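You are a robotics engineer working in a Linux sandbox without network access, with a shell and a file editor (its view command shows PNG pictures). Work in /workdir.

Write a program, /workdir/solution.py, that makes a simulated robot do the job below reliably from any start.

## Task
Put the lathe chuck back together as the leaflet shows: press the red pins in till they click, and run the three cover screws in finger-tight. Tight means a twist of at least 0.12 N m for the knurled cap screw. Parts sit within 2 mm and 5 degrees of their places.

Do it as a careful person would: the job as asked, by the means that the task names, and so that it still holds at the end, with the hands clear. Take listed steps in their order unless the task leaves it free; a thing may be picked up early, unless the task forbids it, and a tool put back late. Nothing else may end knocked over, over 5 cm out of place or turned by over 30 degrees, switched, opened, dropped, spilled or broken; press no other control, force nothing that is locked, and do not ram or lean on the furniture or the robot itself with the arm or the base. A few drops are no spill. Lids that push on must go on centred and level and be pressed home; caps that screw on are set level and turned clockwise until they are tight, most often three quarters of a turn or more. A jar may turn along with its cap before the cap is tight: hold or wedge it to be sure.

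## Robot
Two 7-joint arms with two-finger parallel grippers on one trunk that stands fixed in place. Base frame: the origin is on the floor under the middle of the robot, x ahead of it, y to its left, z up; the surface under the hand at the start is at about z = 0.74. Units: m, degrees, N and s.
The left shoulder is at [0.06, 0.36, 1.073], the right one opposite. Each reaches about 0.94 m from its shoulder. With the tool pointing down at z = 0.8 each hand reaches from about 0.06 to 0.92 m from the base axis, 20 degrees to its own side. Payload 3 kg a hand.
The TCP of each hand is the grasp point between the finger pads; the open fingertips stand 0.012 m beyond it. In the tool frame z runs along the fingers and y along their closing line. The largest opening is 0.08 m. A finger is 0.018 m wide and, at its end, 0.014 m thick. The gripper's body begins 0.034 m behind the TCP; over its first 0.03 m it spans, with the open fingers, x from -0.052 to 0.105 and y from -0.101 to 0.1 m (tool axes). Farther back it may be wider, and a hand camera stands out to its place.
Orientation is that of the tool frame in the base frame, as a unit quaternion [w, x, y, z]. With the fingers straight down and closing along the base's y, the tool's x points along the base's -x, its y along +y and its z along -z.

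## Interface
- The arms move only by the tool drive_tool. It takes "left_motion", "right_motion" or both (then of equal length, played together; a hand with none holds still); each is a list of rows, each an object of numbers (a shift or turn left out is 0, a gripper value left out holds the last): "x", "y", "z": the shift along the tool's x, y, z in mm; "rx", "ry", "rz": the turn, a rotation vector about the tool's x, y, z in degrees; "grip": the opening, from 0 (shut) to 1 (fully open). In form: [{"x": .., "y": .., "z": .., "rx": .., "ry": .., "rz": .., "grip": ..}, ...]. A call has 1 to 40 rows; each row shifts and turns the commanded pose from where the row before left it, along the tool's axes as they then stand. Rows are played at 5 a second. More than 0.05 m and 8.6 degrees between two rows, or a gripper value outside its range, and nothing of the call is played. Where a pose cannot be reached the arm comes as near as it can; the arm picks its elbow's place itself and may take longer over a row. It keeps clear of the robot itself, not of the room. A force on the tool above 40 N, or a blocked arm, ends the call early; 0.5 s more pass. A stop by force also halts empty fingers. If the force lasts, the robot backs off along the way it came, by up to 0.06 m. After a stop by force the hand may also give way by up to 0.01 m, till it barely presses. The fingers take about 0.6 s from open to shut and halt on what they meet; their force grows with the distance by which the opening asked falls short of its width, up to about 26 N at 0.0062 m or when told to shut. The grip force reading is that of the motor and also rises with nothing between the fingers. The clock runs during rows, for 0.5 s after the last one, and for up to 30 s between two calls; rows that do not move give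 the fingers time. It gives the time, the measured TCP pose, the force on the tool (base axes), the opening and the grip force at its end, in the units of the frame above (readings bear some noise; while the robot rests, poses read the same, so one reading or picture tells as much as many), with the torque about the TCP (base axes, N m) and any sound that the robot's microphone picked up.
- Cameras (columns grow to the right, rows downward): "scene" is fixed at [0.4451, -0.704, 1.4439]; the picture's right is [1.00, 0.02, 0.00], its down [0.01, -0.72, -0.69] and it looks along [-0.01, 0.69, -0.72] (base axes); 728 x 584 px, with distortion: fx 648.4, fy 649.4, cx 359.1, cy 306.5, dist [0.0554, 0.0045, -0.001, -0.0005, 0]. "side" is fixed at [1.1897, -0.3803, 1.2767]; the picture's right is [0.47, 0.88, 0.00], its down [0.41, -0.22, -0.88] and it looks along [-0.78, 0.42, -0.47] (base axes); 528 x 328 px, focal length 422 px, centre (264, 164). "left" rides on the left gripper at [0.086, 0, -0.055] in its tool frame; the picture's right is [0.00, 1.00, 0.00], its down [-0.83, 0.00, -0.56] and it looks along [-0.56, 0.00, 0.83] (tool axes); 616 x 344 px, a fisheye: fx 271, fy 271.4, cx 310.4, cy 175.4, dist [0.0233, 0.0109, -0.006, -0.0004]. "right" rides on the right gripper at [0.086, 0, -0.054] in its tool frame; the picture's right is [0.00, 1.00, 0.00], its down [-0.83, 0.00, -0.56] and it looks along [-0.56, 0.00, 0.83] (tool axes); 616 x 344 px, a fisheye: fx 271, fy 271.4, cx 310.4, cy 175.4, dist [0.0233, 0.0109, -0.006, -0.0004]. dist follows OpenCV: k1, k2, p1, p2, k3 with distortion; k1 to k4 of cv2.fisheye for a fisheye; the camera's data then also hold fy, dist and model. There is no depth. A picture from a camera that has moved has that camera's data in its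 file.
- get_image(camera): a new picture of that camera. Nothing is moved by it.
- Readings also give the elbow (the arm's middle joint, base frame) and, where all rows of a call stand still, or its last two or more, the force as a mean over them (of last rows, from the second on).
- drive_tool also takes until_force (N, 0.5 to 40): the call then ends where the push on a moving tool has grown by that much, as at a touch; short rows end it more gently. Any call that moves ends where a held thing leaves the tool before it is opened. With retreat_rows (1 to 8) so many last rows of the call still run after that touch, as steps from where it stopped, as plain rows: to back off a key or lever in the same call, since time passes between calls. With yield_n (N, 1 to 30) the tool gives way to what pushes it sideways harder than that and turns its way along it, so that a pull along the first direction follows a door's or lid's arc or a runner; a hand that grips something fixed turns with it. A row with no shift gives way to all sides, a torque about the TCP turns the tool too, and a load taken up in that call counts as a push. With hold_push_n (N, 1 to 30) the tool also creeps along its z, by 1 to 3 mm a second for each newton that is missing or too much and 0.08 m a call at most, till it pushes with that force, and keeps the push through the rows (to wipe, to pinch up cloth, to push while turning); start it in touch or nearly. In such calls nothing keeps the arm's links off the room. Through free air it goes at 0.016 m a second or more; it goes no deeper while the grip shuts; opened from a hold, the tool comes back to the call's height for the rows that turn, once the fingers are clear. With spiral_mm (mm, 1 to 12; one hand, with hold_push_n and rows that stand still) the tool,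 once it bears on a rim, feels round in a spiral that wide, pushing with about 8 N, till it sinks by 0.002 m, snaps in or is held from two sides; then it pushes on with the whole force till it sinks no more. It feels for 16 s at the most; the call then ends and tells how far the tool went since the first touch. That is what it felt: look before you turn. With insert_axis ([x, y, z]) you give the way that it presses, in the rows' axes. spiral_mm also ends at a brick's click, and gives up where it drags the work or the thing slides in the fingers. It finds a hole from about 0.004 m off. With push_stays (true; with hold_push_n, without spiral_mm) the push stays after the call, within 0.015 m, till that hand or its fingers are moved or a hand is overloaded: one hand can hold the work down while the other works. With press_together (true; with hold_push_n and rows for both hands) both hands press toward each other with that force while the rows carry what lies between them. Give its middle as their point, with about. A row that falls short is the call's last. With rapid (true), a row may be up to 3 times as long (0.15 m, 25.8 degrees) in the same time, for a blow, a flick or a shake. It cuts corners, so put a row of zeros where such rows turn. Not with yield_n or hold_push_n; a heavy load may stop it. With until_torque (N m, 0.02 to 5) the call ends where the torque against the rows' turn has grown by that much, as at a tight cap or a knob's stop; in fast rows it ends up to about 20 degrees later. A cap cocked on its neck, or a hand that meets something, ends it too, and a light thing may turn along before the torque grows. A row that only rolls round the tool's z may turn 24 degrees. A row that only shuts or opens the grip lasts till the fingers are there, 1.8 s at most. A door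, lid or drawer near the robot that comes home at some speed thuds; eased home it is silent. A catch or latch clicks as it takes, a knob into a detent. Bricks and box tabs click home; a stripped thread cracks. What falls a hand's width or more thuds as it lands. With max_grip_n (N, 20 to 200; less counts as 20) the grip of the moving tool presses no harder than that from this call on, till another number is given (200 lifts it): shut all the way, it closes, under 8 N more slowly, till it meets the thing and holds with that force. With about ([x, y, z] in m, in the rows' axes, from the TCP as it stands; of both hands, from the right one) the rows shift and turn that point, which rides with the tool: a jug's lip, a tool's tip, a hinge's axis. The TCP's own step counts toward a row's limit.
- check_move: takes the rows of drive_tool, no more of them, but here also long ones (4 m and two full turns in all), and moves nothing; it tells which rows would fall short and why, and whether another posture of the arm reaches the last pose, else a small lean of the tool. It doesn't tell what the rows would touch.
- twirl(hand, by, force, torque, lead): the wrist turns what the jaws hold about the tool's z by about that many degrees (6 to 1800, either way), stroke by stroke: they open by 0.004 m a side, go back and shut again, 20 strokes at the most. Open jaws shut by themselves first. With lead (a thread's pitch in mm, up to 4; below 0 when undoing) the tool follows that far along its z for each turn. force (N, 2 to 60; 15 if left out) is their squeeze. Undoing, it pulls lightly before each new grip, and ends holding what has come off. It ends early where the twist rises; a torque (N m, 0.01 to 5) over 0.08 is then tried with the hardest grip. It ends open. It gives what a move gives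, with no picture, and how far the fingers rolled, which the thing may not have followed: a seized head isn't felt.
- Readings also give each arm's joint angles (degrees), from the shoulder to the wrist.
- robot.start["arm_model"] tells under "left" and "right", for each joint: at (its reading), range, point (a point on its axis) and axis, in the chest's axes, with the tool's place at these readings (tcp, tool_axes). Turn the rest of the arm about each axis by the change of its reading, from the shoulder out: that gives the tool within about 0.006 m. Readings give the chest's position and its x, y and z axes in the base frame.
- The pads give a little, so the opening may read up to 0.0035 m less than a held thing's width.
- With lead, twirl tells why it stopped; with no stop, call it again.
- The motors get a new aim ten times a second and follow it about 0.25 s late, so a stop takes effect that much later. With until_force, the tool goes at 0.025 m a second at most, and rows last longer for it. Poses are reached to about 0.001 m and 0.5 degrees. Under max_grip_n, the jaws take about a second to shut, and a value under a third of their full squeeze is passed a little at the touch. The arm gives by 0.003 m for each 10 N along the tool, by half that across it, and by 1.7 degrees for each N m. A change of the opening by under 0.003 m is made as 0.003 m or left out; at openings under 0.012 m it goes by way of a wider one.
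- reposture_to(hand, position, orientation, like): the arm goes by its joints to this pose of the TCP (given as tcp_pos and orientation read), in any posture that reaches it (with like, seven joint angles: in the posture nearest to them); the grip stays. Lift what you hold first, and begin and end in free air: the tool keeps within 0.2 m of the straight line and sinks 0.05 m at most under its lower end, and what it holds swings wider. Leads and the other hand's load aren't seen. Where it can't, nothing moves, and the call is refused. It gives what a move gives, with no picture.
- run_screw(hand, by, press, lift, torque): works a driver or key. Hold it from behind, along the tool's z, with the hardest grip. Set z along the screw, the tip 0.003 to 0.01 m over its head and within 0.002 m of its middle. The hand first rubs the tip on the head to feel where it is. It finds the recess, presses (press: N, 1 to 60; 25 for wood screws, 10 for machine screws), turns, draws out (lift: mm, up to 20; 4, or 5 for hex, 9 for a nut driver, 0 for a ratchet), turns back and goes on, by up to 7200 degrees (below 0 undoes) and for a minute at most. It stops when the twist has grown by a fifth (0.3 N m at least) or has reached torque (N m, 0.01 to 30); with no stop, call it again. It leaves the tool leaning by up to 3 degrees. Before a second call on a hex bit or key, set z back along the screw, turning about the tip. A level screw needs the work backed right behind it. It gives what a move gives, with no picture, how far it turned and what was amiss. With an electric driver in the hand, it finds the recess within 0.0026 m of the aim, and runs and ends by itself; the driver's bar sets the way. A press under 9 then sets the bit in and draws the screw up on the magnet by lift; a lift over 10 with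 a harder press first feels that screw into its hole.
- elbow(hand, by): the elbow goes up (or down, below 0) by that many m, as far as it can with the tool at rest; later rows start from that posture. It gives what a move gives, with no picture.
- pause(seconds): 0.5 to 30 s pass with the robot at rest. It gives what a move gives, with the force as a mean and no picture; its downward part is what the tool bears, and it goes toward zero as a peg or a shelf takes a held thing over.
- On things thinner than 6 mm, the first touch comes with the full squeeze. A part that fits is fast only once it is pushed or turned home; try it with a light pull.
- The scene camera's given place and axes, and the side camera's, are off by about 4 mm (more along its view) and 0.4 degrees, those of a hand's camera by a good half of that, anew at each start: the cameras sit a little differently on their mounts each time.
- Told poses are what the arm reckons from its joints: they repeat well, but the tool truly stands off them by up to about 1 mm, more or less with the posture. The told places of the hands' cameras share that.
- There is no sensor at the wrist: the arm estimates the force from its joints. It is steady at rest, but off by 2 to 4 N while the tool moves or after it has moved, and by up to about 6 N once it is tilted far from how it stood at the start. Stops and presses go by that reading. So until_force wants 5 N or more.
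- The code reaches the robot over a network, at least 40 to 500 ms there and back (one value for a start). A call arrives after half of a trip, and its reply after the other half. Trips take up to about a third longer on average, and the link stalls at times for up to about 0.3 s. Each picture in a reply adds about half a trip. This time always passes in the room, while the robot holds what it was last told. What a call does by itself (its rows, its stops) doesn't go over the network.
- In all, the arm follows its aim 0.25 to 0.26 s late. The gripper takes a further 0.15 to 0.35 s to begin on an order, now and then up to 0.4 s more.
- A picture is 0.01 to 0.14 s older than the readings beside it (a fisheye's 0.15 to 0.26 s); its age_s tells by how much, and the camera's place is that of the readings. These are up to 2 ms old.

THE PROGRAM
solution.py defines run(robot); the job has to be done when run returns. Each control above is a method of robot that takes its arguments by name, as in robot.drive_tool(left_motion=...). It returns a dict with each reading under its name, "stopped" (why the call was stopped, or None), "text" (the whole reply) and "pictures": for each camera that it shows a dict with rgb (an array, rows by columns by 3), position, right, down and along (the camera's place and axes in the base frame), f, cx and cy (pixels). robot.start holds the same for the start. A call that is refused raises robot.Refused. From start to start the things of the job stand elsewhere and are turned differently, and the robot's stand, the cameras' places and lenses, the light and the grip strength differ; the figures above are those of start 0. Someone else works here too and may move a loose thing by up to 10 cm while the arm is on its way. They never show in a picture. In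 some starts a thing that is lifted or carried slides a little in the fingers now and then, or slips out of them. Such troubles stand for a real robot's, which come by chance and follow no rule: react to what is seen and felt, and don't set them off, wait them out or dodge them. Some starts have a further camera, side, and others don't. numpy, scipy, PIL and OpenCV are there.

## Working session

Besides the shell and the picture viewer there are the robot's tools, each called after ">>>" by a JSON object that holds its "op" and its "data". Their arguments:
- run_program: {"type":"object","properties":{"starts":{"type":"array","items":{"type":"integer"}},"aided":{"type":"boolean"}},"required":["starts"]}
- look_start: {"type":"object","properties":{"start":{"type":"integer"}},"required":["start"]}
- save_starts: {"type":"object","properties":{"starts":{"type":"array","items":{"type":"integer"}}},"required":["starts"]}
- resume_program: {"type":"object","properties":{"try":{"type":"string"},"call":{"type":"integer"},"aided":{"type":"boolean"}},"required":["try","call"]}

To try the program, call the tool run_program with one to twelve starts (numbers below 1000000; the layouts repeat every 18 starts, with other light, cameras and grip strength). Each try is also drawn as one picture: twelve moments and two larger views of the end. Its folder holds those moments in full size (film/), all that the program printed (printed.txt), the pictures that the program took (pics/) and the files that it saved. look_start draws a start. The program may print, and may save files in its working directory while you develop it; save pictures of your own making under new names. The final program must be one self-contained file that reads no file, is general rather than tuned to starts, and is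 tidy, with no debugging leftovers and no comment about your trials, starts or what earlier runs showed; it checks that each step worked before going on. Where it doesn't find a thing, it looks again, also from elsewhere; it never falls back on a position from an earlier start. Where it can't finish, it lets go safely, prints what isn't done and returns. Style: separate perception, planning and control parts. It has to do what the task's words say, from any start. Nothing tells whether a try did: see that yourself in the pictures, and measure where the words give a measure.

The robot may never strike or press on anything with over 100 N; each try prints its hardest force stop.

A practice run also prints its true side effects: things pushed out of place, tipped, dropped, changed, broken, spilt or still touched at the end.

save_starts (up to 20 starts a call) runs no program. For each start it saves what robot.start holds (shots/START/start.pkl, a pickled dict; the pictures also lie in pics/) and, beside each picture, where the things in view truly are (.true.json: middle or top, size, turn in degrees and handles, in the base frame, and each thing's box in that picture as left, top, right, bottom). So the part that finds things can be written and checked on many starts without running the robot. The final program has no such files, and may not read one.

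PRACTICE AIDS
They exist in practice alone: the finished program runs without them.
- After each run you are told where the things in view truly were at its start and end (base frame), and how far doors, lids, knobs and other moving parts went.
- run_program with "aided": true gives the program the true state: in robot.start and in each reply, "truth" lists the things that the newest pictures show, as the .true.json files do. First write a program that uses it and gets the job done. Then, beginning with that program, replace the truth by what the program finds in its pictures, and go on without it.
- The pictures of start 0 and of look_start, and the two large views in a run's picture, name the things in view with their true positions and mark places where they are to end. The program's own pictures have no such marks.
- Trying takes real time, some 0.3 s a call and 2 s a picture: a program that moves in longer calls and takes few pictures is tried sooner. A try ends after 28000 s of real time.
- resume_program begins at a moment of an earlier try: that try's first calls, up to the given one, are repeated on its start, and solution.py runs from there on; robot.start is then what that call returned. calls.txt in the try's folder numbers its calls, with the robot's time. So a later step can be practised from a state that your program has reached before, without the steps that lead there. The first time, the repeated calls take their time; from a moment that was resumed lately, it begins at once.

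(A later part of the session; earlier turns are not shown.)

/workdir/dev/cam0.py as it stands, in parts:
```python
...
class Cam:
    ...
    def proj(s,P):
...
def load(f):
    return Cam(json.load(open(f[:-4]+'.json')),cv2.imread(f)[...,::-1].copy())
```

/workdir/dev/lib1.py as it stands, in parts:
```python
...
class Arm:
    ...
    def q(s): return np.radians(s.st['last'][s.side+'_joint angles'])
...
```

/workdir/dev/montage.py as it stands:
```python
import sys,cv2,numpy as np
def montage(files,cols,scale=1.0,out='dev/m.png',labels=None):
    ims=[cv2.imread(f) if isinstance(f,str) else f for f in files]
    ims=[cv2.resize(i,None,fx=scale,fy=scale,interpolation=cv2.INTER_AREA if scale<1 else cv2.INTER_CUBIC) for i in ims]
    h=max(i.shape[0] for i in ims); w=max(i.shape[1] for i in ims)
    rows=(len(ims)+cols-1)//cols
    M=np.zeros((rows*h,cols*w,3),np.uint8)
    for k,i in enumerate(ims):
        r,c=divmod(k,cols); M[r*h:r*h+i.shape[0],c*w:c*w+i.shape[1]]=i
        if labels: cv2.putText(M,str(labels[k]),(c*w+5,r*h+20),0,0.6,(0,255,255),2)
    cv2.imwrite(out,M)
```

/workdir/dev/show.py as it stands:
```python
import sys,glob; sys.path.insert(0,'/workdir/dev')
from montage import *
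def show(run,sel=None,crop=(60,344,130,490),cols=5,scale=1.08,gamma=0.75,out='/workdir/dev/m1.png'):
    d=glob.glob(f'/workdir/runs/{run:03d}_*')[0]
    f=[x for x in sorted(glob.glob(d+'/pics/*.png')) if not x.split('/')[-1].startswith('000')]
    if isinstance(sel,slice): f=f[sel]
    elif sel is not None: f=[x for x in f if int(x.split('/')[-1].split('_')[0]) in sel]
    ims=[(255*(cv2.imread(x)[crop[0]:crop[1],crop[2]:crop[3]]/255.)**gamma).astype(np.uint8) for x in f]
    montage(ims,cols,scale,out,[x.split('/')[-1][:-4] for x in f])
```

```bash
cd /workdir && cat > dev/lay.py <<'E'
import json,glob,sys,numpy as np
def truth(s):
    out=[]
    for f in glob.glob(f'/workdir/shots/{s}/pics/*.true.json'):
        for t in json.load(open(f))['things']:
            if not any(o['name']==t['name'] and np.allclose(o['centre'],t['centre'],atol=.003) for o in out): out.append(t)
    return out
if __name__=='__main__':
    for s in range(18):
        T=truth(s)
        print(s,' | '.join(f"{t['name'].split()[-1][:5]} {t['centre'][0]*1000:.0f},{t['centre'][1]*1000:.0f},{t['centre'][2]*1000:.0f} y{t['yaw']:.0f} t{t['tilt']}" for t in sorted(T,key=lambda t:t['name']) if t['name']!='pinion'))
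E
python dev/lay.py; tail -40 runs/012_start6/printed.txt; ls runs/012_start6 runs/012_start6/pics
```

```text
0 cover 561,497,750 y-104 t0 | screw 669,166,748 y59 t90 | screw 357,-34,748 y94 t90 | screw 487,-352,748 y40 t90 | leafl 845,52,873 y-80 t0 | block 427,-188,749 y-77 t0 | pin 571,-294,746 y-95 t90 | pin 684,-2,746 y-132 t90 | pin 640,-72,746 y-151 t90 | gear 609,278,752 y50 t0 | ring 364,267,744 y50 t0
1 cover 513,383,750 y122 t0 | screw 703,92,748 y94 t90 | screw 405,-85,748 y84 t90 | screw 391,-202,748 y-59 t90 | leafl 872,158,873 y-103 t0 | block 613,-159,749 y-78 t0 | pin 491,-222,746 y-30 t90 | pin 431,70,746 y-166 t90 | pin 394,12,746 y-167 t90 | gear 424,202,752 y-180 t0 | ring 670,181,744 y-40 t0
2 cover 508,328,750 y92 t0 | screw 334,118,748 y76 t90 | screw 361,-12,748 y-131 t90 | screw 421,-198,748 y-36 t90 | leafl 808,155,873 y-86 t0 | block 590,-224,749 y-86 t0 | pin 378,43,746 y-8 t90 | pin 366,-103,746 y-86 t90 | pin 357,-298,746 y-129 t90 | gear 607,175,752 y-33 t0 | ring 468,189,744 y-67 t0
3 cover 433,389,750 y-172 t0 | screw 467,-366,748 y-84 t90 | screw 326,-85,748 y-101 t90 | screw 620,30,748 y-130 t90 | leafl 767,131,873 y-92 t0 | lid 1035,-260,1065 y90 t0 | block 494,-220,749 y-90 t0 | pin 343,-259,746 y-94 t90 | pin 587,-70,746 y143 t90 | pin 312,-150,746 y-56 t90 | gear 558,192,752 y62 t0 | ring 303,59,744 y-169 t0
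4 cover 701,335,750 y-33 t0 | screw 382,-191,748 y141 t90 | screw 776,-301,748 y-125 t90 | screw 723,-382,748 y-119 t90 | leafl 836,-14,873 y-92 t0 | block 563,-256,749 y-91 t0 | pin 680,-283,746 y-80 t90 | pin 469,-87,746 y176 t90 | pin 503,-402,746 y-103 t90 | gear 475,141,752 y-11 t0 | ring 390,-46,744 y-42 t0
5 cover 476,330,750 y-179 t0 | screw 313,-330,748 y-13 t90 | screw 589,-398,747 y28 t72 | screw 675,-242,748 y79 t90 | leafl 707,27,873 y-82 t0 | block 476,-361,749 y-85 t0 | pin 551,-171,746 y-47 t90 | pin 307,-119,746 y-26 t90 | pin 353,-130,746 y165 t90 | gear 325,20,752 y-155 t0 | ring 442,186,744 y-177 t0
6 cover 663,407,750 y126 t0 | screw 741,16,748 y-176 t90 | screw 878,-325,748 y141 t90 | screw 700,-79,748 y57 t90 | leafl 906,-10,873 y-88 t0 | block 660,-222,749 y-92 t0 | pin 457,46,746 y-95 t90 | pin 521,-179,746 y140 t90 | pin 771,-73,746 y-10 t90 | gear 678,209,752 y56 t0 | ring 487,232,744 y-150 t0
7 cover 371,348,750 y-1 t0 | bottl 1035,-310,961 y90 t0 | screw 584,-90,748 y49 t90 | screw 384,-90,748 y41 t90 | screw 578,-140,748 y-51 t90 | leafl 759,119,873 y-95 t0 | lid 1035,-310,1065 y90 t0 | block 456,-241,749 y-88 t0 | pin 428,-73,756 y-101 t90 | pin 476,135,746 y0 t90 | pin 609,53,746 y-157 t90 | gear 568,301,752 y-74 t0 | ring 347,107,744 y-62 t0
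8 cover 396,470,750 y-69 t0 | bottl 1035,-210,961 y90 t0 | screw 593,-115,748 y-149 t90 | screw 470,-33,748 y-127 t90 | screw 618,-194,748 y91 t90 | leafl 767,171,873 y-89 t0 | lid 1035,-210,1065 y90 t0 | block 464,-187,749 y-90 t0 | pin 327,23,746 y-71 t90 | pin 584,-71,746 y150 t90 | pin 333,116,746 y-140 t90 | gear 487,280,752 y111 t0 | ring 293,288,744 y-18 t0
9 cover 513,478,750 y-128 t0 | screw 741,-158,748 y-25 t90 | screw 397,-32,751 y134 t180 | screw 476,-51,752 y0 t124 | leafl 786,207,873 y-90 t0 | block 465,-160,749 y-102 t0 | pin 639,129,746 y-59 t90 | pin 398,37,746 y-154 t90 | pin 798,-153,746 y82 t90 | gear 505,285,752 y5 t0 | ring 371,107,744 y-154 t0
10 cover 583,177,750 y48 t0 | screw 527,-422,748 y36 t90 | screw 470,-127,748 y-122 t90 | screw 640,-107,748 y59 t90 | leafl 818,-11,873 y-81 t0 | block 544,-270,749 y-90 t0 | pin 810,-276,746 y101 t90 | pin 375,29,746 y-119 t90 | pin 415,-276,746 y-154 t90 | gear 387,120,752 y-92 t0 | ring 421,297,744 y-72 t0
11 cover 546,434,750 y170 t0 | screw 370,-67,748 y21 t90 | screw 681,-199,748 y-174 t90 | screw 504,-421,748 y-177 t90 | leafl 782,117,873 y-97 t0 | block 489,-237,749 y-90 t0 | pin 640,-131,746 y-104 t90 | pin 474,-343,756 y-129 t90 | pin 339,-180,746 y157 t90 | gear 439,219,752 y175 t0 | ring 611,138,744 y11 t0
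12 cover 519,497,750 y-134 t0 | screw 639,-39,748 y101 t90 | screw 454,-268,748 y-169 t90 | screw 559,-46,748 y122 t90 | leafl 930,135,873 y-80 t0 | block 648,-192,749 y-89 t0 | pin 429,62,746 y-104 t90 | pin 831,-146,746 y-10 t90 | pin 713,-4,746 y37 t90 | gear 513,215,752 y46 t0 | ring 605,358,744 y116 t0
13 cover 573,445,750 y-163 t0 | screw 424,64,748 y119 t90 | screw 713,-19,748 y-80 t90 | screw 764,-232,748 y-37 t90 | leafl 874,53,873 y-88 t0 | block 503,-215,749 y-71 t0 | pin 525,144,746 y118 t90 | pin 525,-384,746 y-4 t90 | pin 503,-54,746 y-100 t90 | gear 664,167,752 y-47 t0 | ring 408,-16,744 y104 t0
14 cover 620,464,750 y-74 t0 | screw 760,-40,748 y141 t90 | screw 441,101,748 y-127 t90 | screw 708,41,748 y-8 t90 | leafl 864,221,873 y-95 t0 | block 574,-170,749 y-84 t0 | pin 588,17,746 y-166 t90 | pin 463,48,746 y54 t90 | pin 812,-187,746 y74 t90 | gear 642,319,752 y87 t0 | ring 413,272,744 y6 t0
15 cover 544,352,750 y-150 t0 | screw 420,35,748 y133 t90 | screw 707,-92,748 y-90 t90 | screw 532,-185,748 y-129 t90 | block 564,-341,749 y-77 t0 | pin 420,-131,746 y-148 t90 | pin 624,-216,746 y46 t90 | pin 724,-360,746 y-8 t90 | gear 614,106,752 y-73 t0 | ring 397,121,744 y-142 t0
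16 cover 539,408,750 y23 t0 | screw 750,-371,748 y-104 t90 | screw 647,-179,748 y47 t90 | screw 341,-344,748 y5 t90 | leafl 821,-74,873 y-94 t0 | block 549,-358,749 y-88 t0 | pin 599,-62,756 y-70 t90 | pin 513,-468,751 y-129 t126 | pin 361,-279,746 y-71 t90 | gear 374,214,752 y164 t0 | ring 440,75,744 y129 t0
17 cover 489,400,750 y-12 t0 | screw 337,-4,748 y-72 t90 | screw 424,-469,748 y-165 t90 | screw 535,-375,748 y-58 t90 | leafl 756,-36,873 y-97 t0 | block 521,-211,749 y-98 t0 | pin 488,-366,746 y-54 t90 | pin 385,-169,746 y-177 t90 | pin 308,-256,746 y-99 t90 | gear 475,179,752 y161 t0 | ring 343,122,744 y105 t0
runs/012_start6:
calls.txt
film
film.png
pics
printed.txt
solution.py

runs/012_start6/pics:
000_left.json
000_left.png
000_right.json
000_right.png
000_scene.json
000_scene.png
000_side.json
000_side.png
005_right.json
005_right.png
007_right.json
007_right.png
010_right.json
010_right.png
012_right.json
012_right.png
016_left.json
016_left.png
019_left.json
019_left.png
021_left.json
021_left.png
024_left.json
024_left.png
```

```bash
cd /workdir && python -c "
import sys; sys.path.insert(0,'dev')
from montage import *
import glob
f=[]
for s in (5,7,9,11,16):
    p=sorted(glob.glob(f'runs/012_start{s}/pics/0*_right.png')); q=sorted(glob.glob(f'runs/012_start{s}/pics/0*_left.png'))
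    f+= [p[3],p[4],q[3]]
montage(f,3,1.0,'dev/m1.png',[x[9:-4].replace('/pics/',' ') for x in f])
"
```

```text
(no output)
```

View /workdir/dev/m1.png

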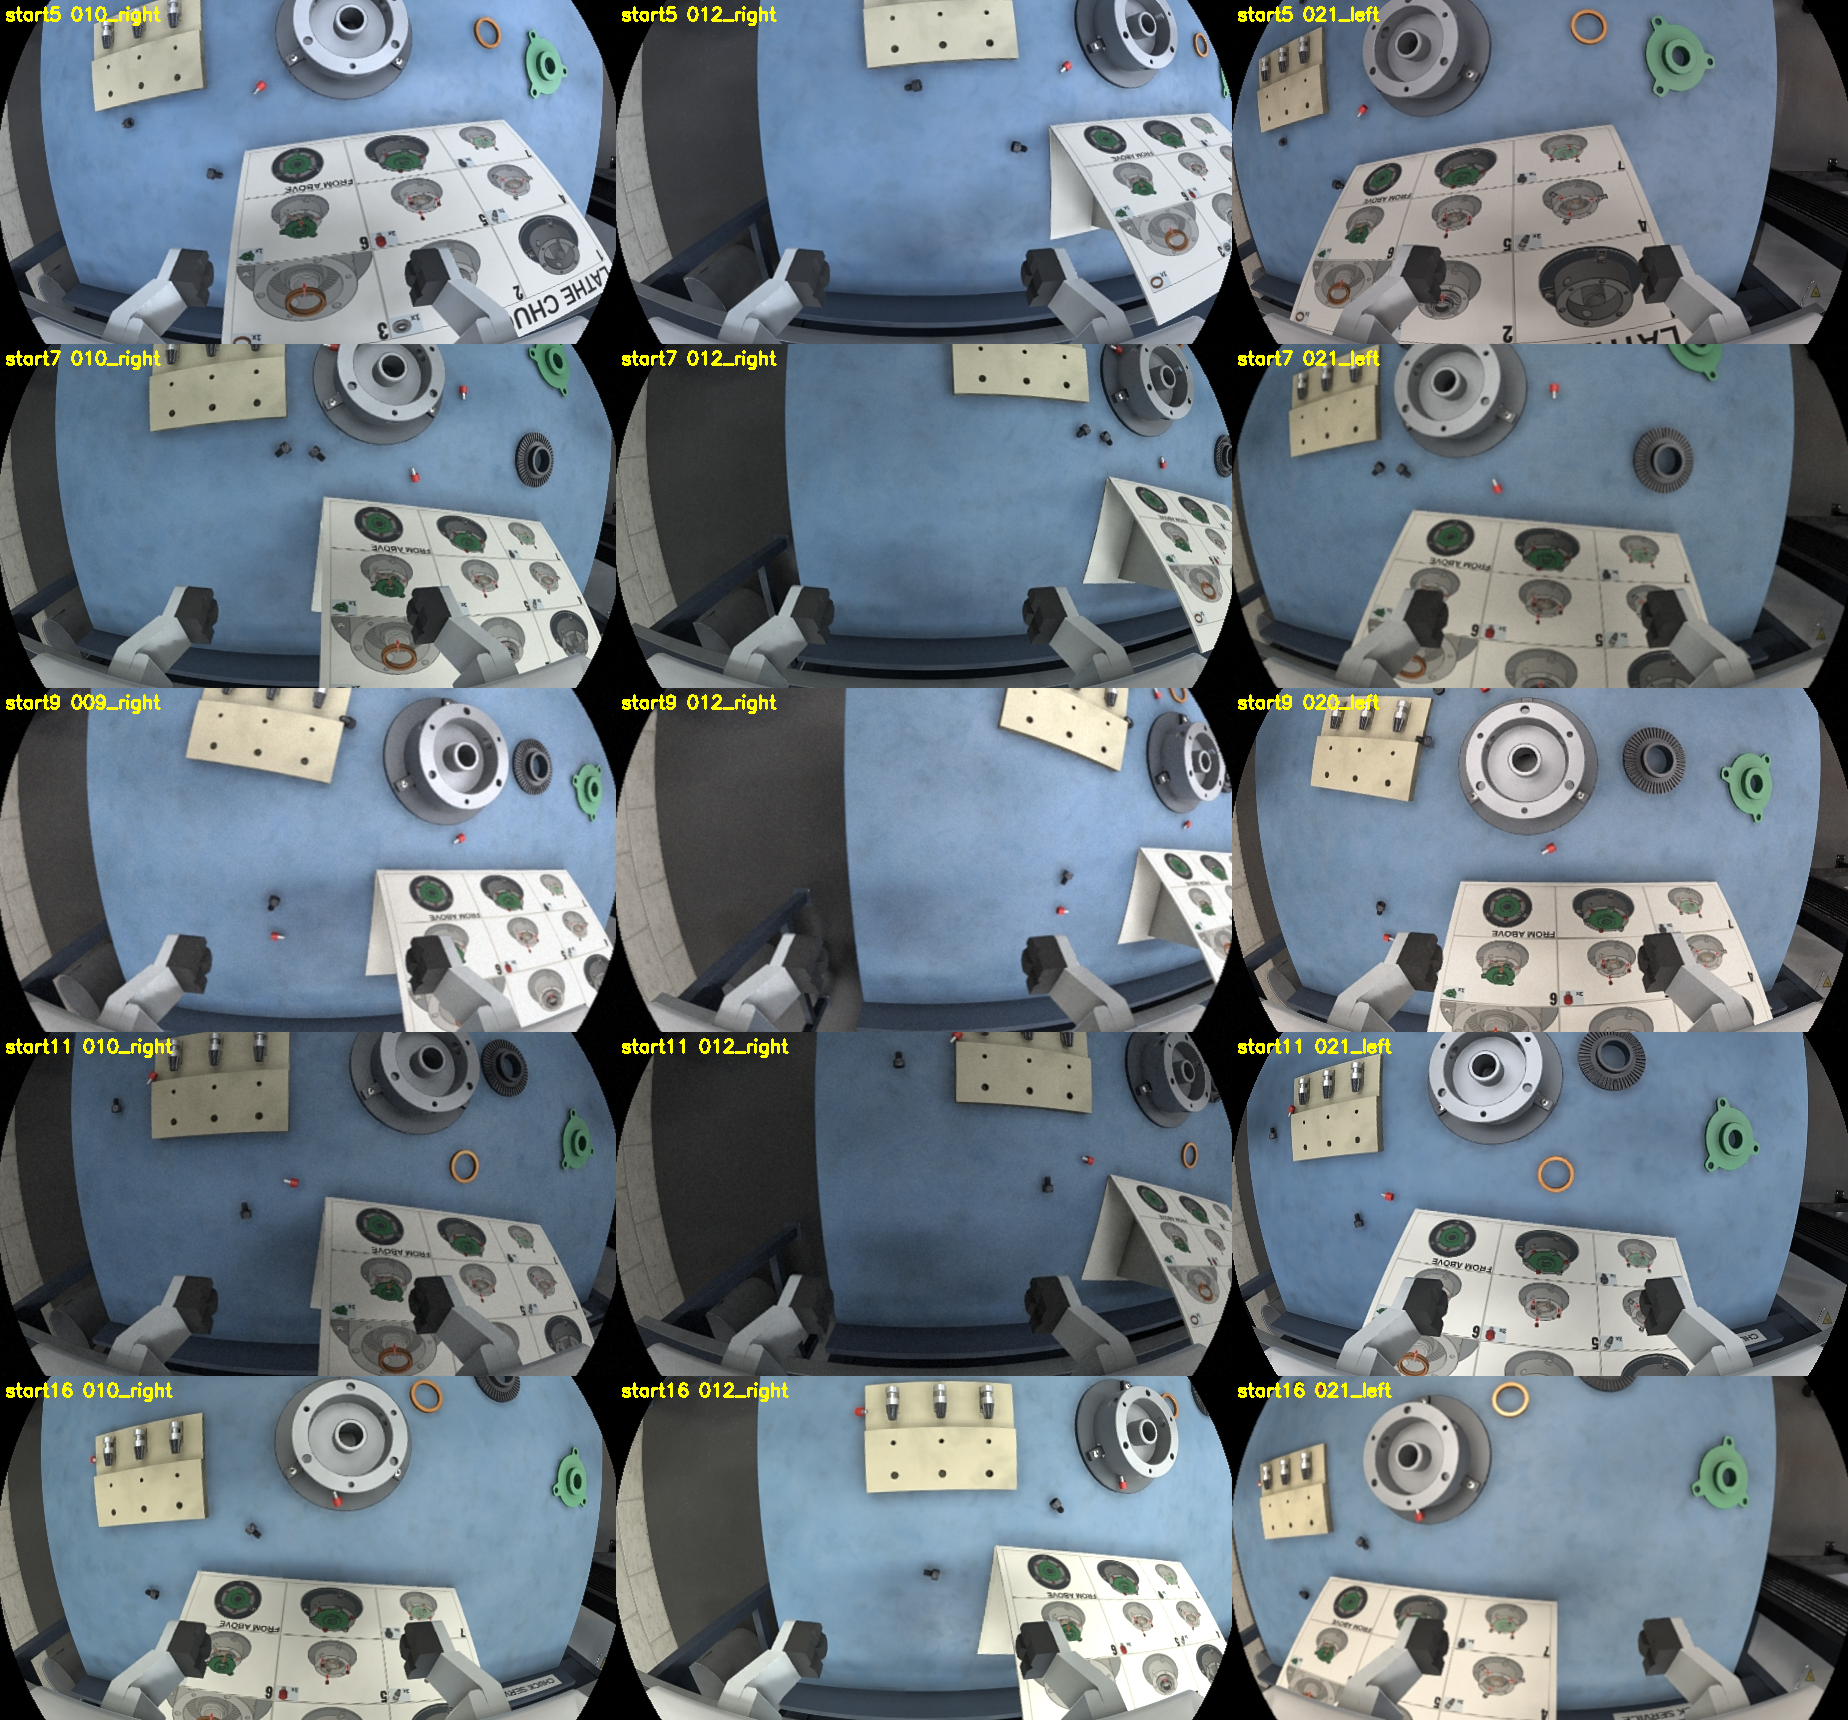

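```bash
cd /workdir && python -c "
import sys; sys.path.insert(0,'dev')
from show import *
import glob
for r in (3,6,7,8): print(r,[x.split('/')[-1][:-4] for x in sorted(glob.glob(f'runs/{r:03d}_start0/pics/*.png'))])
show(3,slice(6,26),crop=(0,344,100,520),cols=5,scale=0.95,gamma=1)
"
```

```text
3 ['000_left', '000_right', '000_scene', '000_side', '003_left', '006_left', '008_left', '011_left', '013_left', '016_left', '018_left', '021_left', '025_left', '027_left', '031_left', '034_left', '038_left', '040_left', '047_right', '052_right', '057_right', '061_right', '066_right', '071_right', '076_right']
6 ['000_left', '000_right', '000_scene', '000_side', '039_right', '042_right', '045_right', '049_right', '053_right', '064_right', '069_right', '072_right', '077_right', '081_right', '091_right', '096_right', '099_right', '103_right', '107_right', '110_right']
7 ['000_left', '000_right', '000_scene', '000_side', '042_right', '048_right', '050_right', '055_right', '059_right', '069_right', '075_right', '078_right', '082_right', '086_right', '097_right', '103_right', '106_right', '110_right', '114_right', '122_right', '125_right', '128_right', '131_right', '137_left', '138_right', '140_left', '141_right', '142_side', '146_left', '148_right', '154_left', '156_left', '159_left', '163_left', '170_left', '176_left', '182_left', '184_left', '188_left']
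8 ['193_right', '197_right', '199_right', '204_right', '209_left', '210_right', '212_left', '213_right', '214_side', '218_left', '219_right', '226_left', '228_left', '230_left', '234_left', '237_left', '240_left', '243_left', '245_left']
```

View /workdir/dev/m1.png

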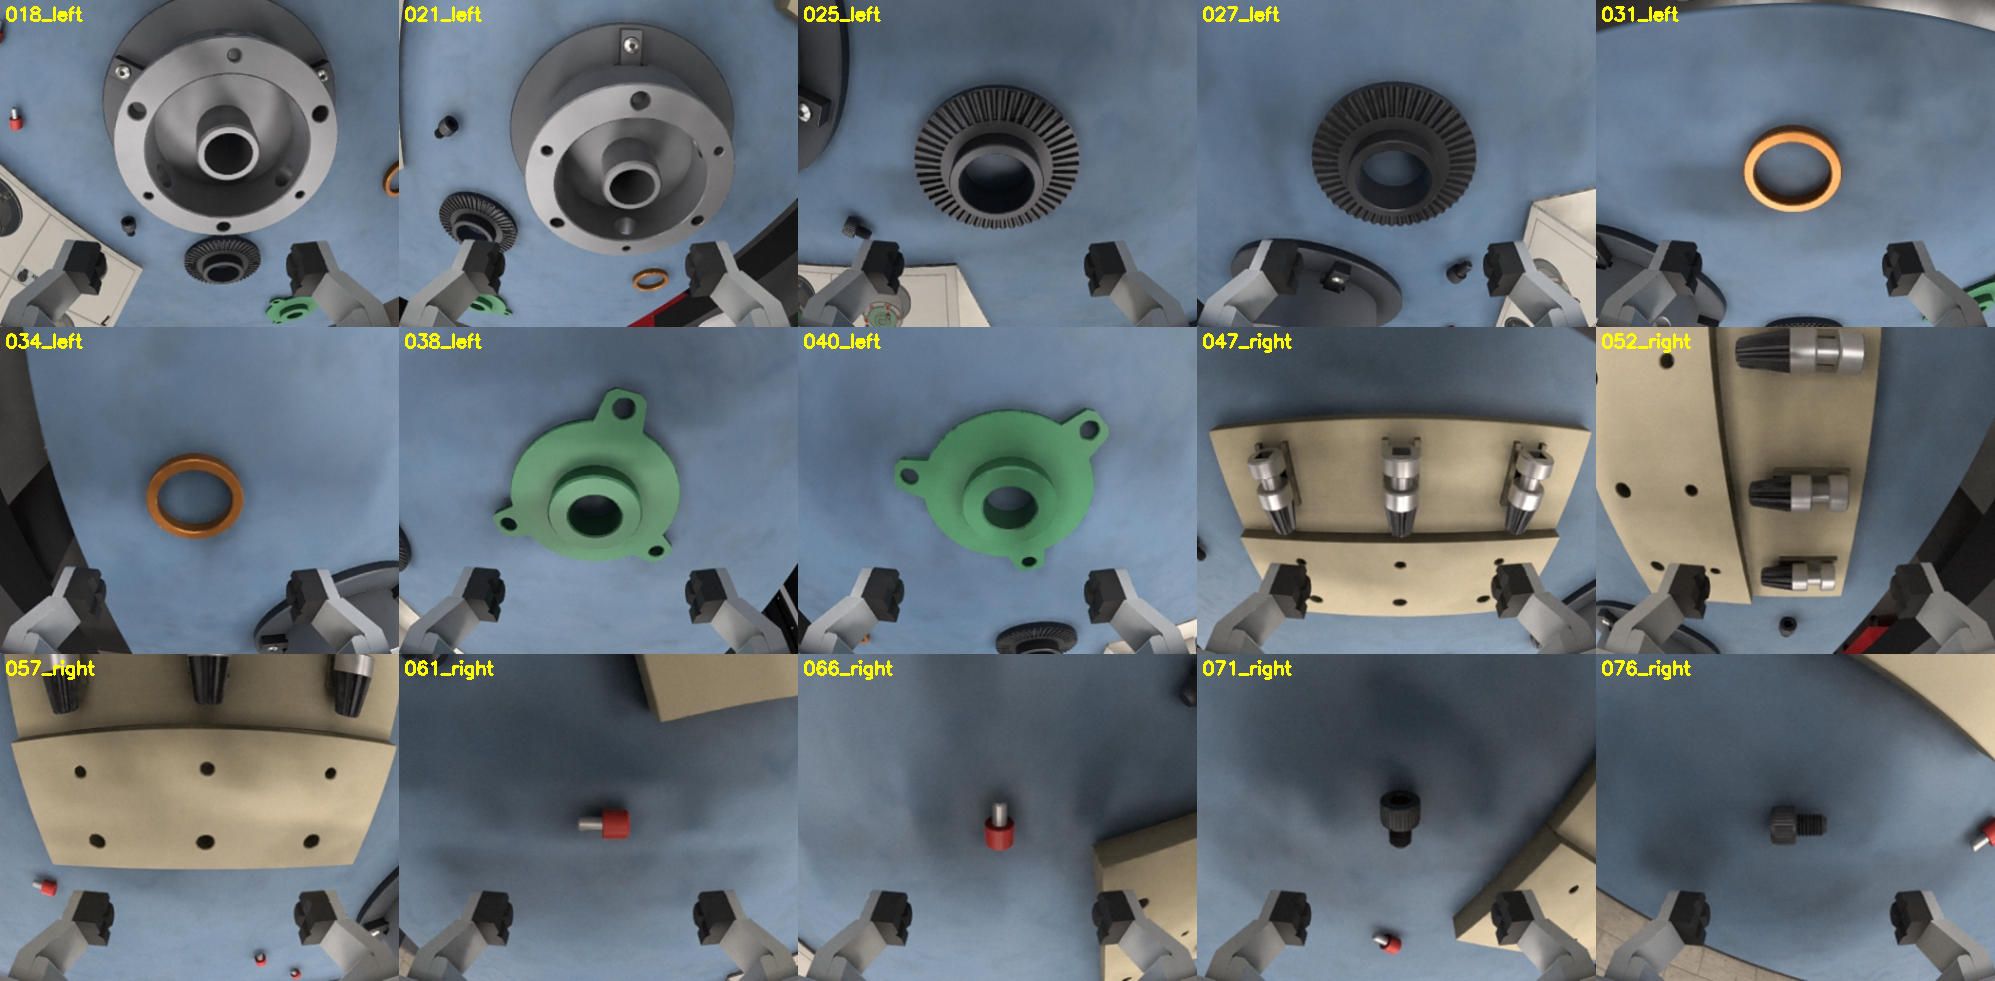

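```bash
cd /workdir && python -c "
import sys; sys.path.insert(0,'dev')
from show import *
import glob
f=[f'runs/007_start0/pics/{n}.png' for n in '042_right 048_right 050_right 059_right 103_right 122_right 128_right 137_left 140_left 141_right 146_left 154_left 163_left 176_left 182_left'.split()]+[f'runs/008_start0/pics/{n}.png' for n in '199_right 209_left 212_left 218_left 226_left'.split()]
ims=[(255*(cv2.imread(x)[100:344,170:450]/255.)**.8).astype(np.uint8) for x in f]
montage(ims,5,1.4,'dev/m1.png',[x[-13:-4] for x in f])
"
```

```text
(no output)
```

View /workdir/dev/m1.png

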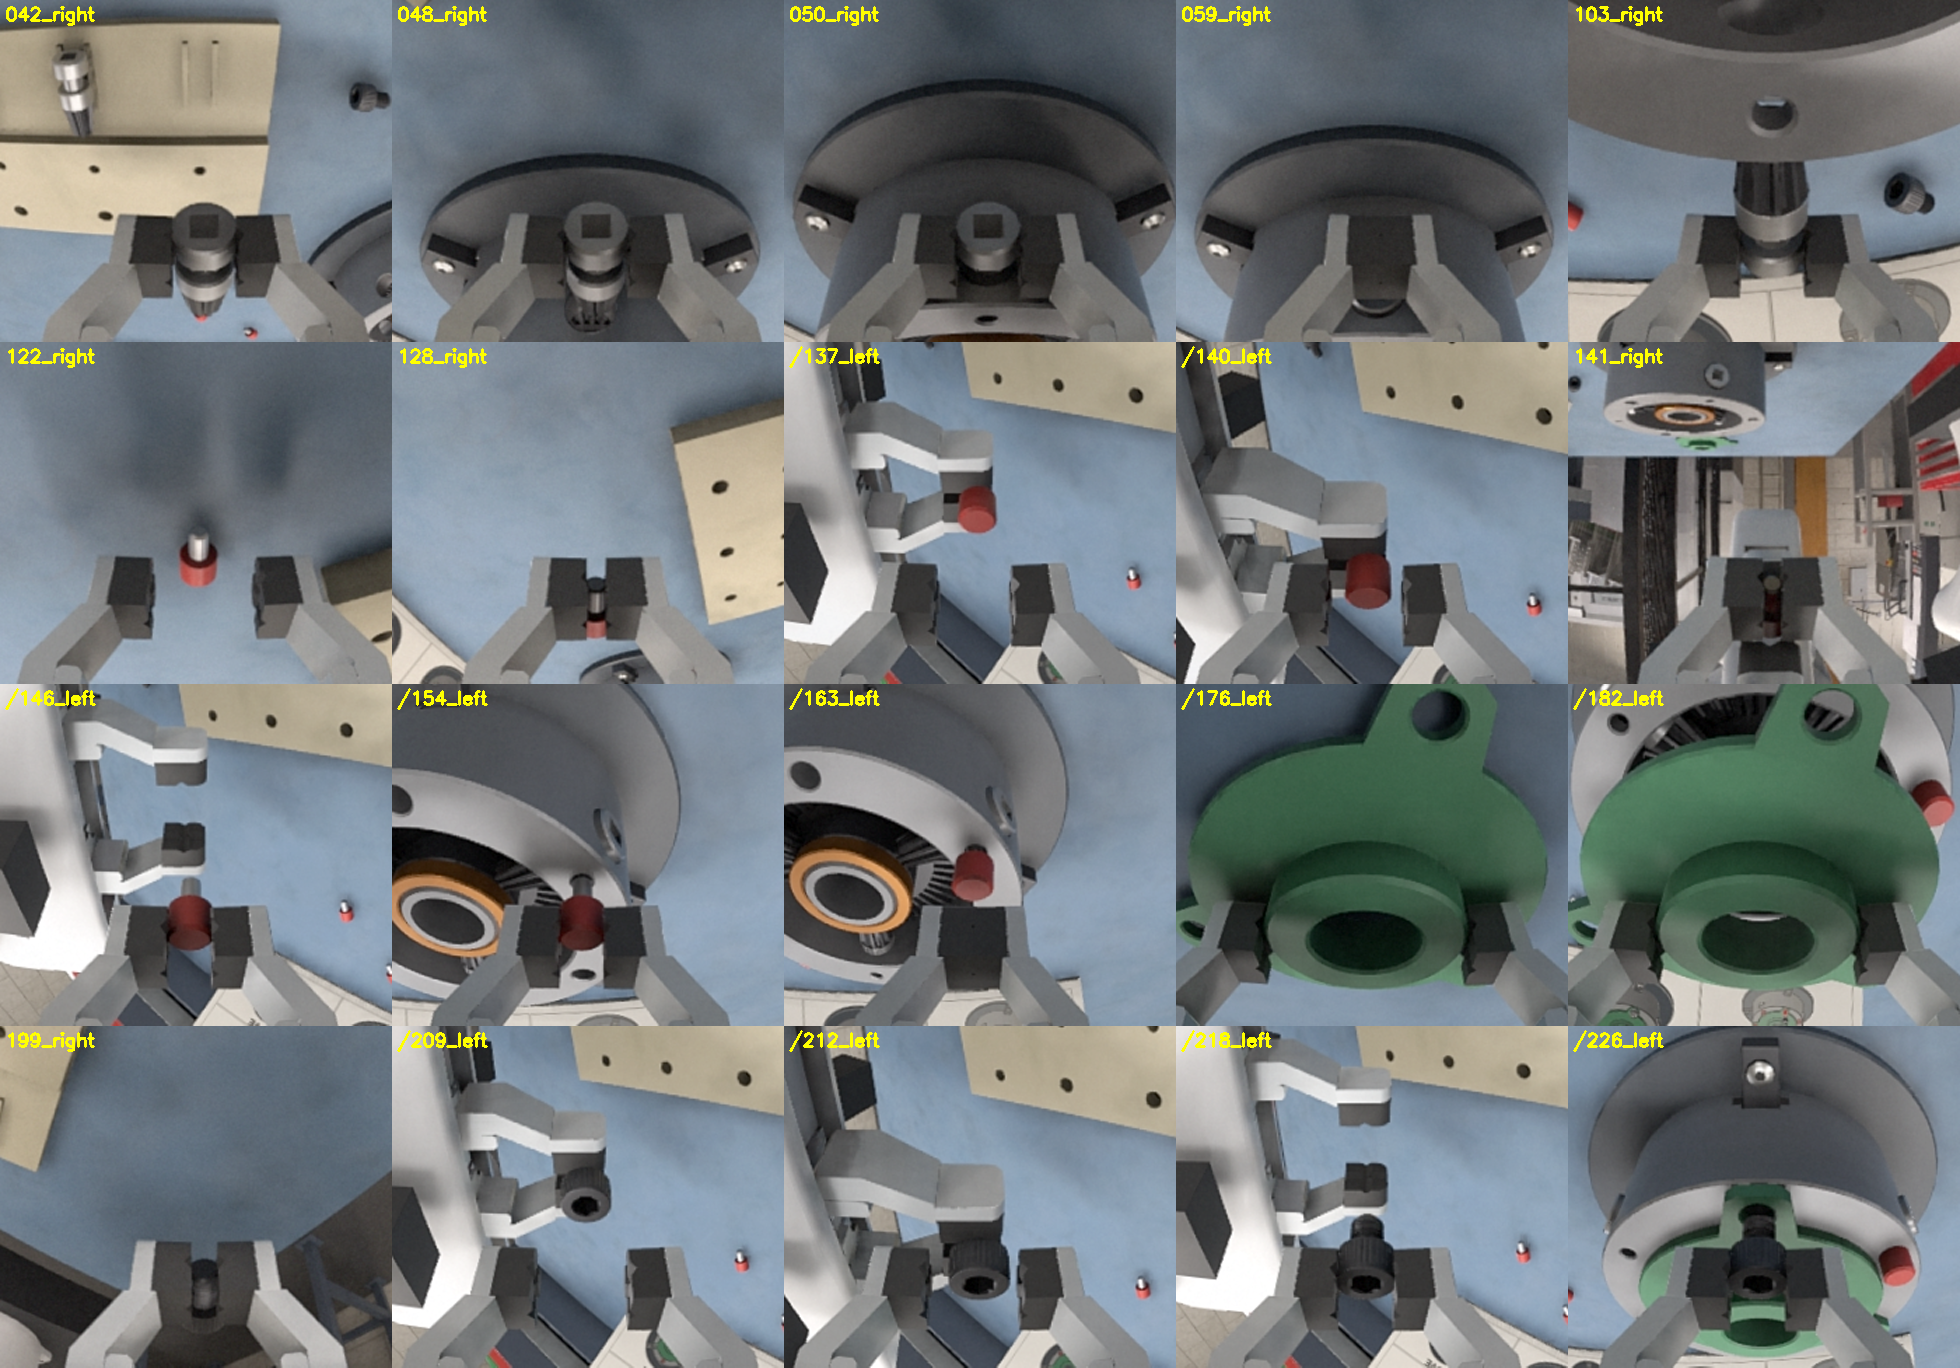

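```bash
cd /workdir
cat > dev/col1.py <<'E'
import sys,glob; sys.path.insert(0,'/workdir/dev')
from cam0 import *; from lay import truth
np.set_printoptions(precision=2,suppress=True,linewidth=200)
def feat(c):
    c=np.log(np.asarray(c,float)+6); return np.stack([c[...,0]-c[...,1],c[...,2]-c[...,1],c.mean(-1)],-1)
for s in (5,6,7,9,11,16):
  T=truth(s)
  for side in ('right','left'):
    res={}
    for f in sorted(glob.glob(f'runs/012_start{s}/pics/*_{side}.png'))[1:]:
        c=load(f); im=cv2.GaussianBlur(c.rgb,(0,0),0.6); F=feat(im)
        def at(P):
            uv=c.proj(np.atleast_2d(P)); ok=(uv[:,0]>70)&(uv[:,0]<546)&(uv[:,1]>3)&(uv[:,1]<235); uv=np.round(uv[ok]).astype(int); return F[uv[:,1],uv[:,0]]
        g=np.array([[x,y,.74] for x in np.arange(.28,.7,.02) for y in np.arange(-.5,.5,.03)]); tb=at(g); ref=np.median(tb,0)
        res.setdefault('tab',[]).append(ref[None]); res.setdefault('mad',[]).append(1.48*np.median(abs(tb-ref),0)[None])
        a=np.linspace(0,6.28,12,endpoint=False); circ=np.stack([np.cos(a),np.sin(a),0*a],1)
        for t in T:
            n=t['name'].split()[-1]; p=np.array(t['centre']); y=np.radians(t['yaw'])
            if n=='gear': P=p+circ*.04
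            elif n=='ring': P=p+circ*.023+[0,0,.003]
            elif n=='cover': P=p+circ*.033-[0,0,.004]
            elif n=='block': P=p+circ*.012+[.02,0,.009]
            elif n=='screw': P=p+circ*.002
            elif n=='pin': P=p-np.array([np.cos(y+np.pi/2),np.sin(y+np.pi/2),0])*0+circ*.004
            elif n=='leaflet': P=np.array([[p[0]-.0965*.8,p[1]+d,.74+.265*.2] for d in np.linspace(-.05,.05,12)])
            else: continue
            v=at(P)-ref
            if n=='pin' and len(v): v=v[v[:,0].argmax()][None]
            if n=='leaflet' and len(v): v=v[v[:,2].argmax()][None]
            res.setdefault(n,[]).append(v)
        res.setdefault('fing',[]).append((np.median(F[305:325,150:175].reshape(-1,3),0)-ref)[None])
    print(s,side[0],' '.join(f"{k[:4]}{np.median(np.concatenate(v),0)}".replace('  ',' ') for k,v in sorted(res.items()) if len(np.concatenate(v))))
E
python dev/col1.py 2>/dev/null
python -c "
import sys; sys.path.insert(0,'dev')
from montage import *
import numpy as np
A=[cv2.imread(f'shots/{s}/pics/000_{h}.png').astype(float) for s in list(range(19))+[27,34] for h in ('left','right')]
ims=[(255*(a[225:344,130:250]/255)**.7).astype(np.uint8) for a in (A[0],A[7],A[12],A[21])]+[(255*(a[225:344,370:490]/255)**.7).astype(np.uint8) for a in (A[0],A[7],A[12],A[21])]
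montage(ims,4,4,'dev/m1.png')
"
```

```text
5 r bloc[ 0.19 -0.29 0.19] cove[-0.23 -0.37 -0.05] fing[ 0.12 -0.13 -0.15] gear[ 0.13 -0.09 -0.56] leaf[ 0.15 -0.16 -0.02] mad[0.1 0.05 0.2 ] pin[ 1.03 -0.16 -0.29] ring[ 0.36 -0.31 0.04] scre[ 0.09 -0.03 -0.88] tab[-0.19 0.2  5.06]
5 l bloc[ 0.21 -0.3  0.15] cove[-0.21 -0.36 -0.07] fing[ 0.16 -0.15 -0.18] gear[ 0.16 -0.09 -0.75] leaf[ 0.19 -0.19 0.35] mad[0.04 0.03 0.11] pin[ 1.1 -0.16 -0.4 ] ring[ 0.47 -0.52 -0.1 ] scre[ 0.11 -0.07 -0.92] tab[-0.14 0.16 4.92]
6 r bloc[ 0.22 -0.29 0.37] fing[ 0.15 -0.15 -0.1 ] gear[ 0.16 -0.1 -0.48] mad[0.04 0.03 0.19] pin[ 0.91 -0.14 -0.25] ring[ 0.44 -0.47 0.1 ] scre[ 0.12 -0.07 -0.77] tab[-0.19 0.17 4.93]
6 l bloc[ 0.22 -0.31 0.28] cove[-0.23 -0.38 -0.1 ] fing[ 0.16 -0.15 -0.19] gear[ 0.17 -0.11 -0.68] mad[0.04 0.02 0.16] pin[ 1.14 -0.14 -0.41] ring[ 0.43 -0.5  0.02] scre[ 0.09 -0.04 -1.17] tab[-0.19 0.15 4.95]
7 r bloc[ 0.22 -0.3  0.3 ] cove[-0.19 -0.37 0.01] fing[ 0.15 -0.15 -0.27] gear[ 0.17 -0.11 -0.63] leaf[ 0.21 -0.2  0.48] mad[0.04 0.03 0.18] pin[ 1.03 -0.2 -0.64] ring[ 0.5 -0.57 0.19] scre[ 0.14 -0.09 -0.85] tab[-0.22 0.16 4.85]
7 l bloc[ 0.23 -0.3  0.24] cove[-0.16 -0.36 -0.06] fing[ 0.17 -0.17 -0.38] gear[ 0.17 -0.11 -0.49] leaf[ 0.2 -0.2  0.35] mad[0.03 0.02 0.1 ] pin[ 0.97 -0.17 -0.28] ring[ 0.49 -0.49 0.02] scre[ 0.12 -0.05 -0.97] tab[-0.18 0.13 4.83]
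9 r bloc[ 0.2 -0.29 0.31] fing[ 0.14 -0.13 -0.15] gear[ 0.15 -0.1 -0.62] leaf[ 0.16 -0.17 0.47] mad[0.04 0.02 0.17] pin[ 1.03 -0.13 -0.47] ring[ 0.42 -0.5 -0.03] scre[ 0.15 -0.1 -0.7 ] tab[-0.16 0.16 5.07]
9 l bloc[ 0.2 -0.3  0.29] cove[-0.2 -0.36 -0.16] fing[ 0.15 -0.15 -0.16] gear[ 0.16 -0.1 -0.54] leaf[ 0.17 -0.18 0.37] mad[0.04 0.03 0.12] pin[ 1.06 -0.19 -0.37] ring[ 0.25 -0.31 -0.17] scre[ 0.14 -0.1 -0.61] tab[-0.13 0.13 5.04]
11 r bloc[ 0.23 -0.3  0.32] cove[-0.32 -0.45 -0.22] fing[ 0.15 -0.14 -0.26] gear[ 0.18 -0.11 -0.79] leaf[ 0.19 -0.21 0.53] mad[0.04 0.03 0.16] pin[ 1.08 -0.17 -0.33] ring[ 0.49 -0.59 -0.11] scre[ 0.13 -0.08 -0.99] tab[-0.2  0.17 4.59]
11 l bloc[ 0.23 -0.31 0.29] cove[-0.21 -0.39 -0.12] fing[ 0.16 -0.16 -0.27] gear[ 0.17 -0.11 -0.63] leaf[ 0.2 -0.2  0.43] mad[0.03 0.03 0.11] pin[ 1.14 -0.17 -0.5 ] ring[ 0.51 -0.54 -0.05] scre[ 0.11 -0.05 -1.1 ] tab[-0.2  0.17 4.89]
16 r bloc[ 0.22 -0.3  0.21] cove[-0.3 -0.42 -0.06] fing[ 0.12 -0.11 -0.09] gear[ 0.15 -0.1 -0.68] leaf[ 0.15 -0.12 0.3 ] mad[0.03 0.02 0.15] pin[ 0.98 -0.14 -0.47] ring[ 0.43 -0.44 -0.08] scre[ 0.08 -0.04 -0.73] tab[-0.19 0.11 5.04]
16 l bloc[ 0.23 -0.31 0.34] cove[-0.2 -0.38 -0.14] fing[ 0.13 -0.11 -0.27] gear[ 0.17 -0.12 -0.58] leaf[ 0.19 -0.18 -0.64] mad[0.02 0.02 0.08] pin[ 1.07 -0.18 -0.4 ] ring[ 0.34 -0.36 -0.13] scre[ 0.07 -0.03 -0.6 ] tab[-0.15 0.1  5. ]
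```

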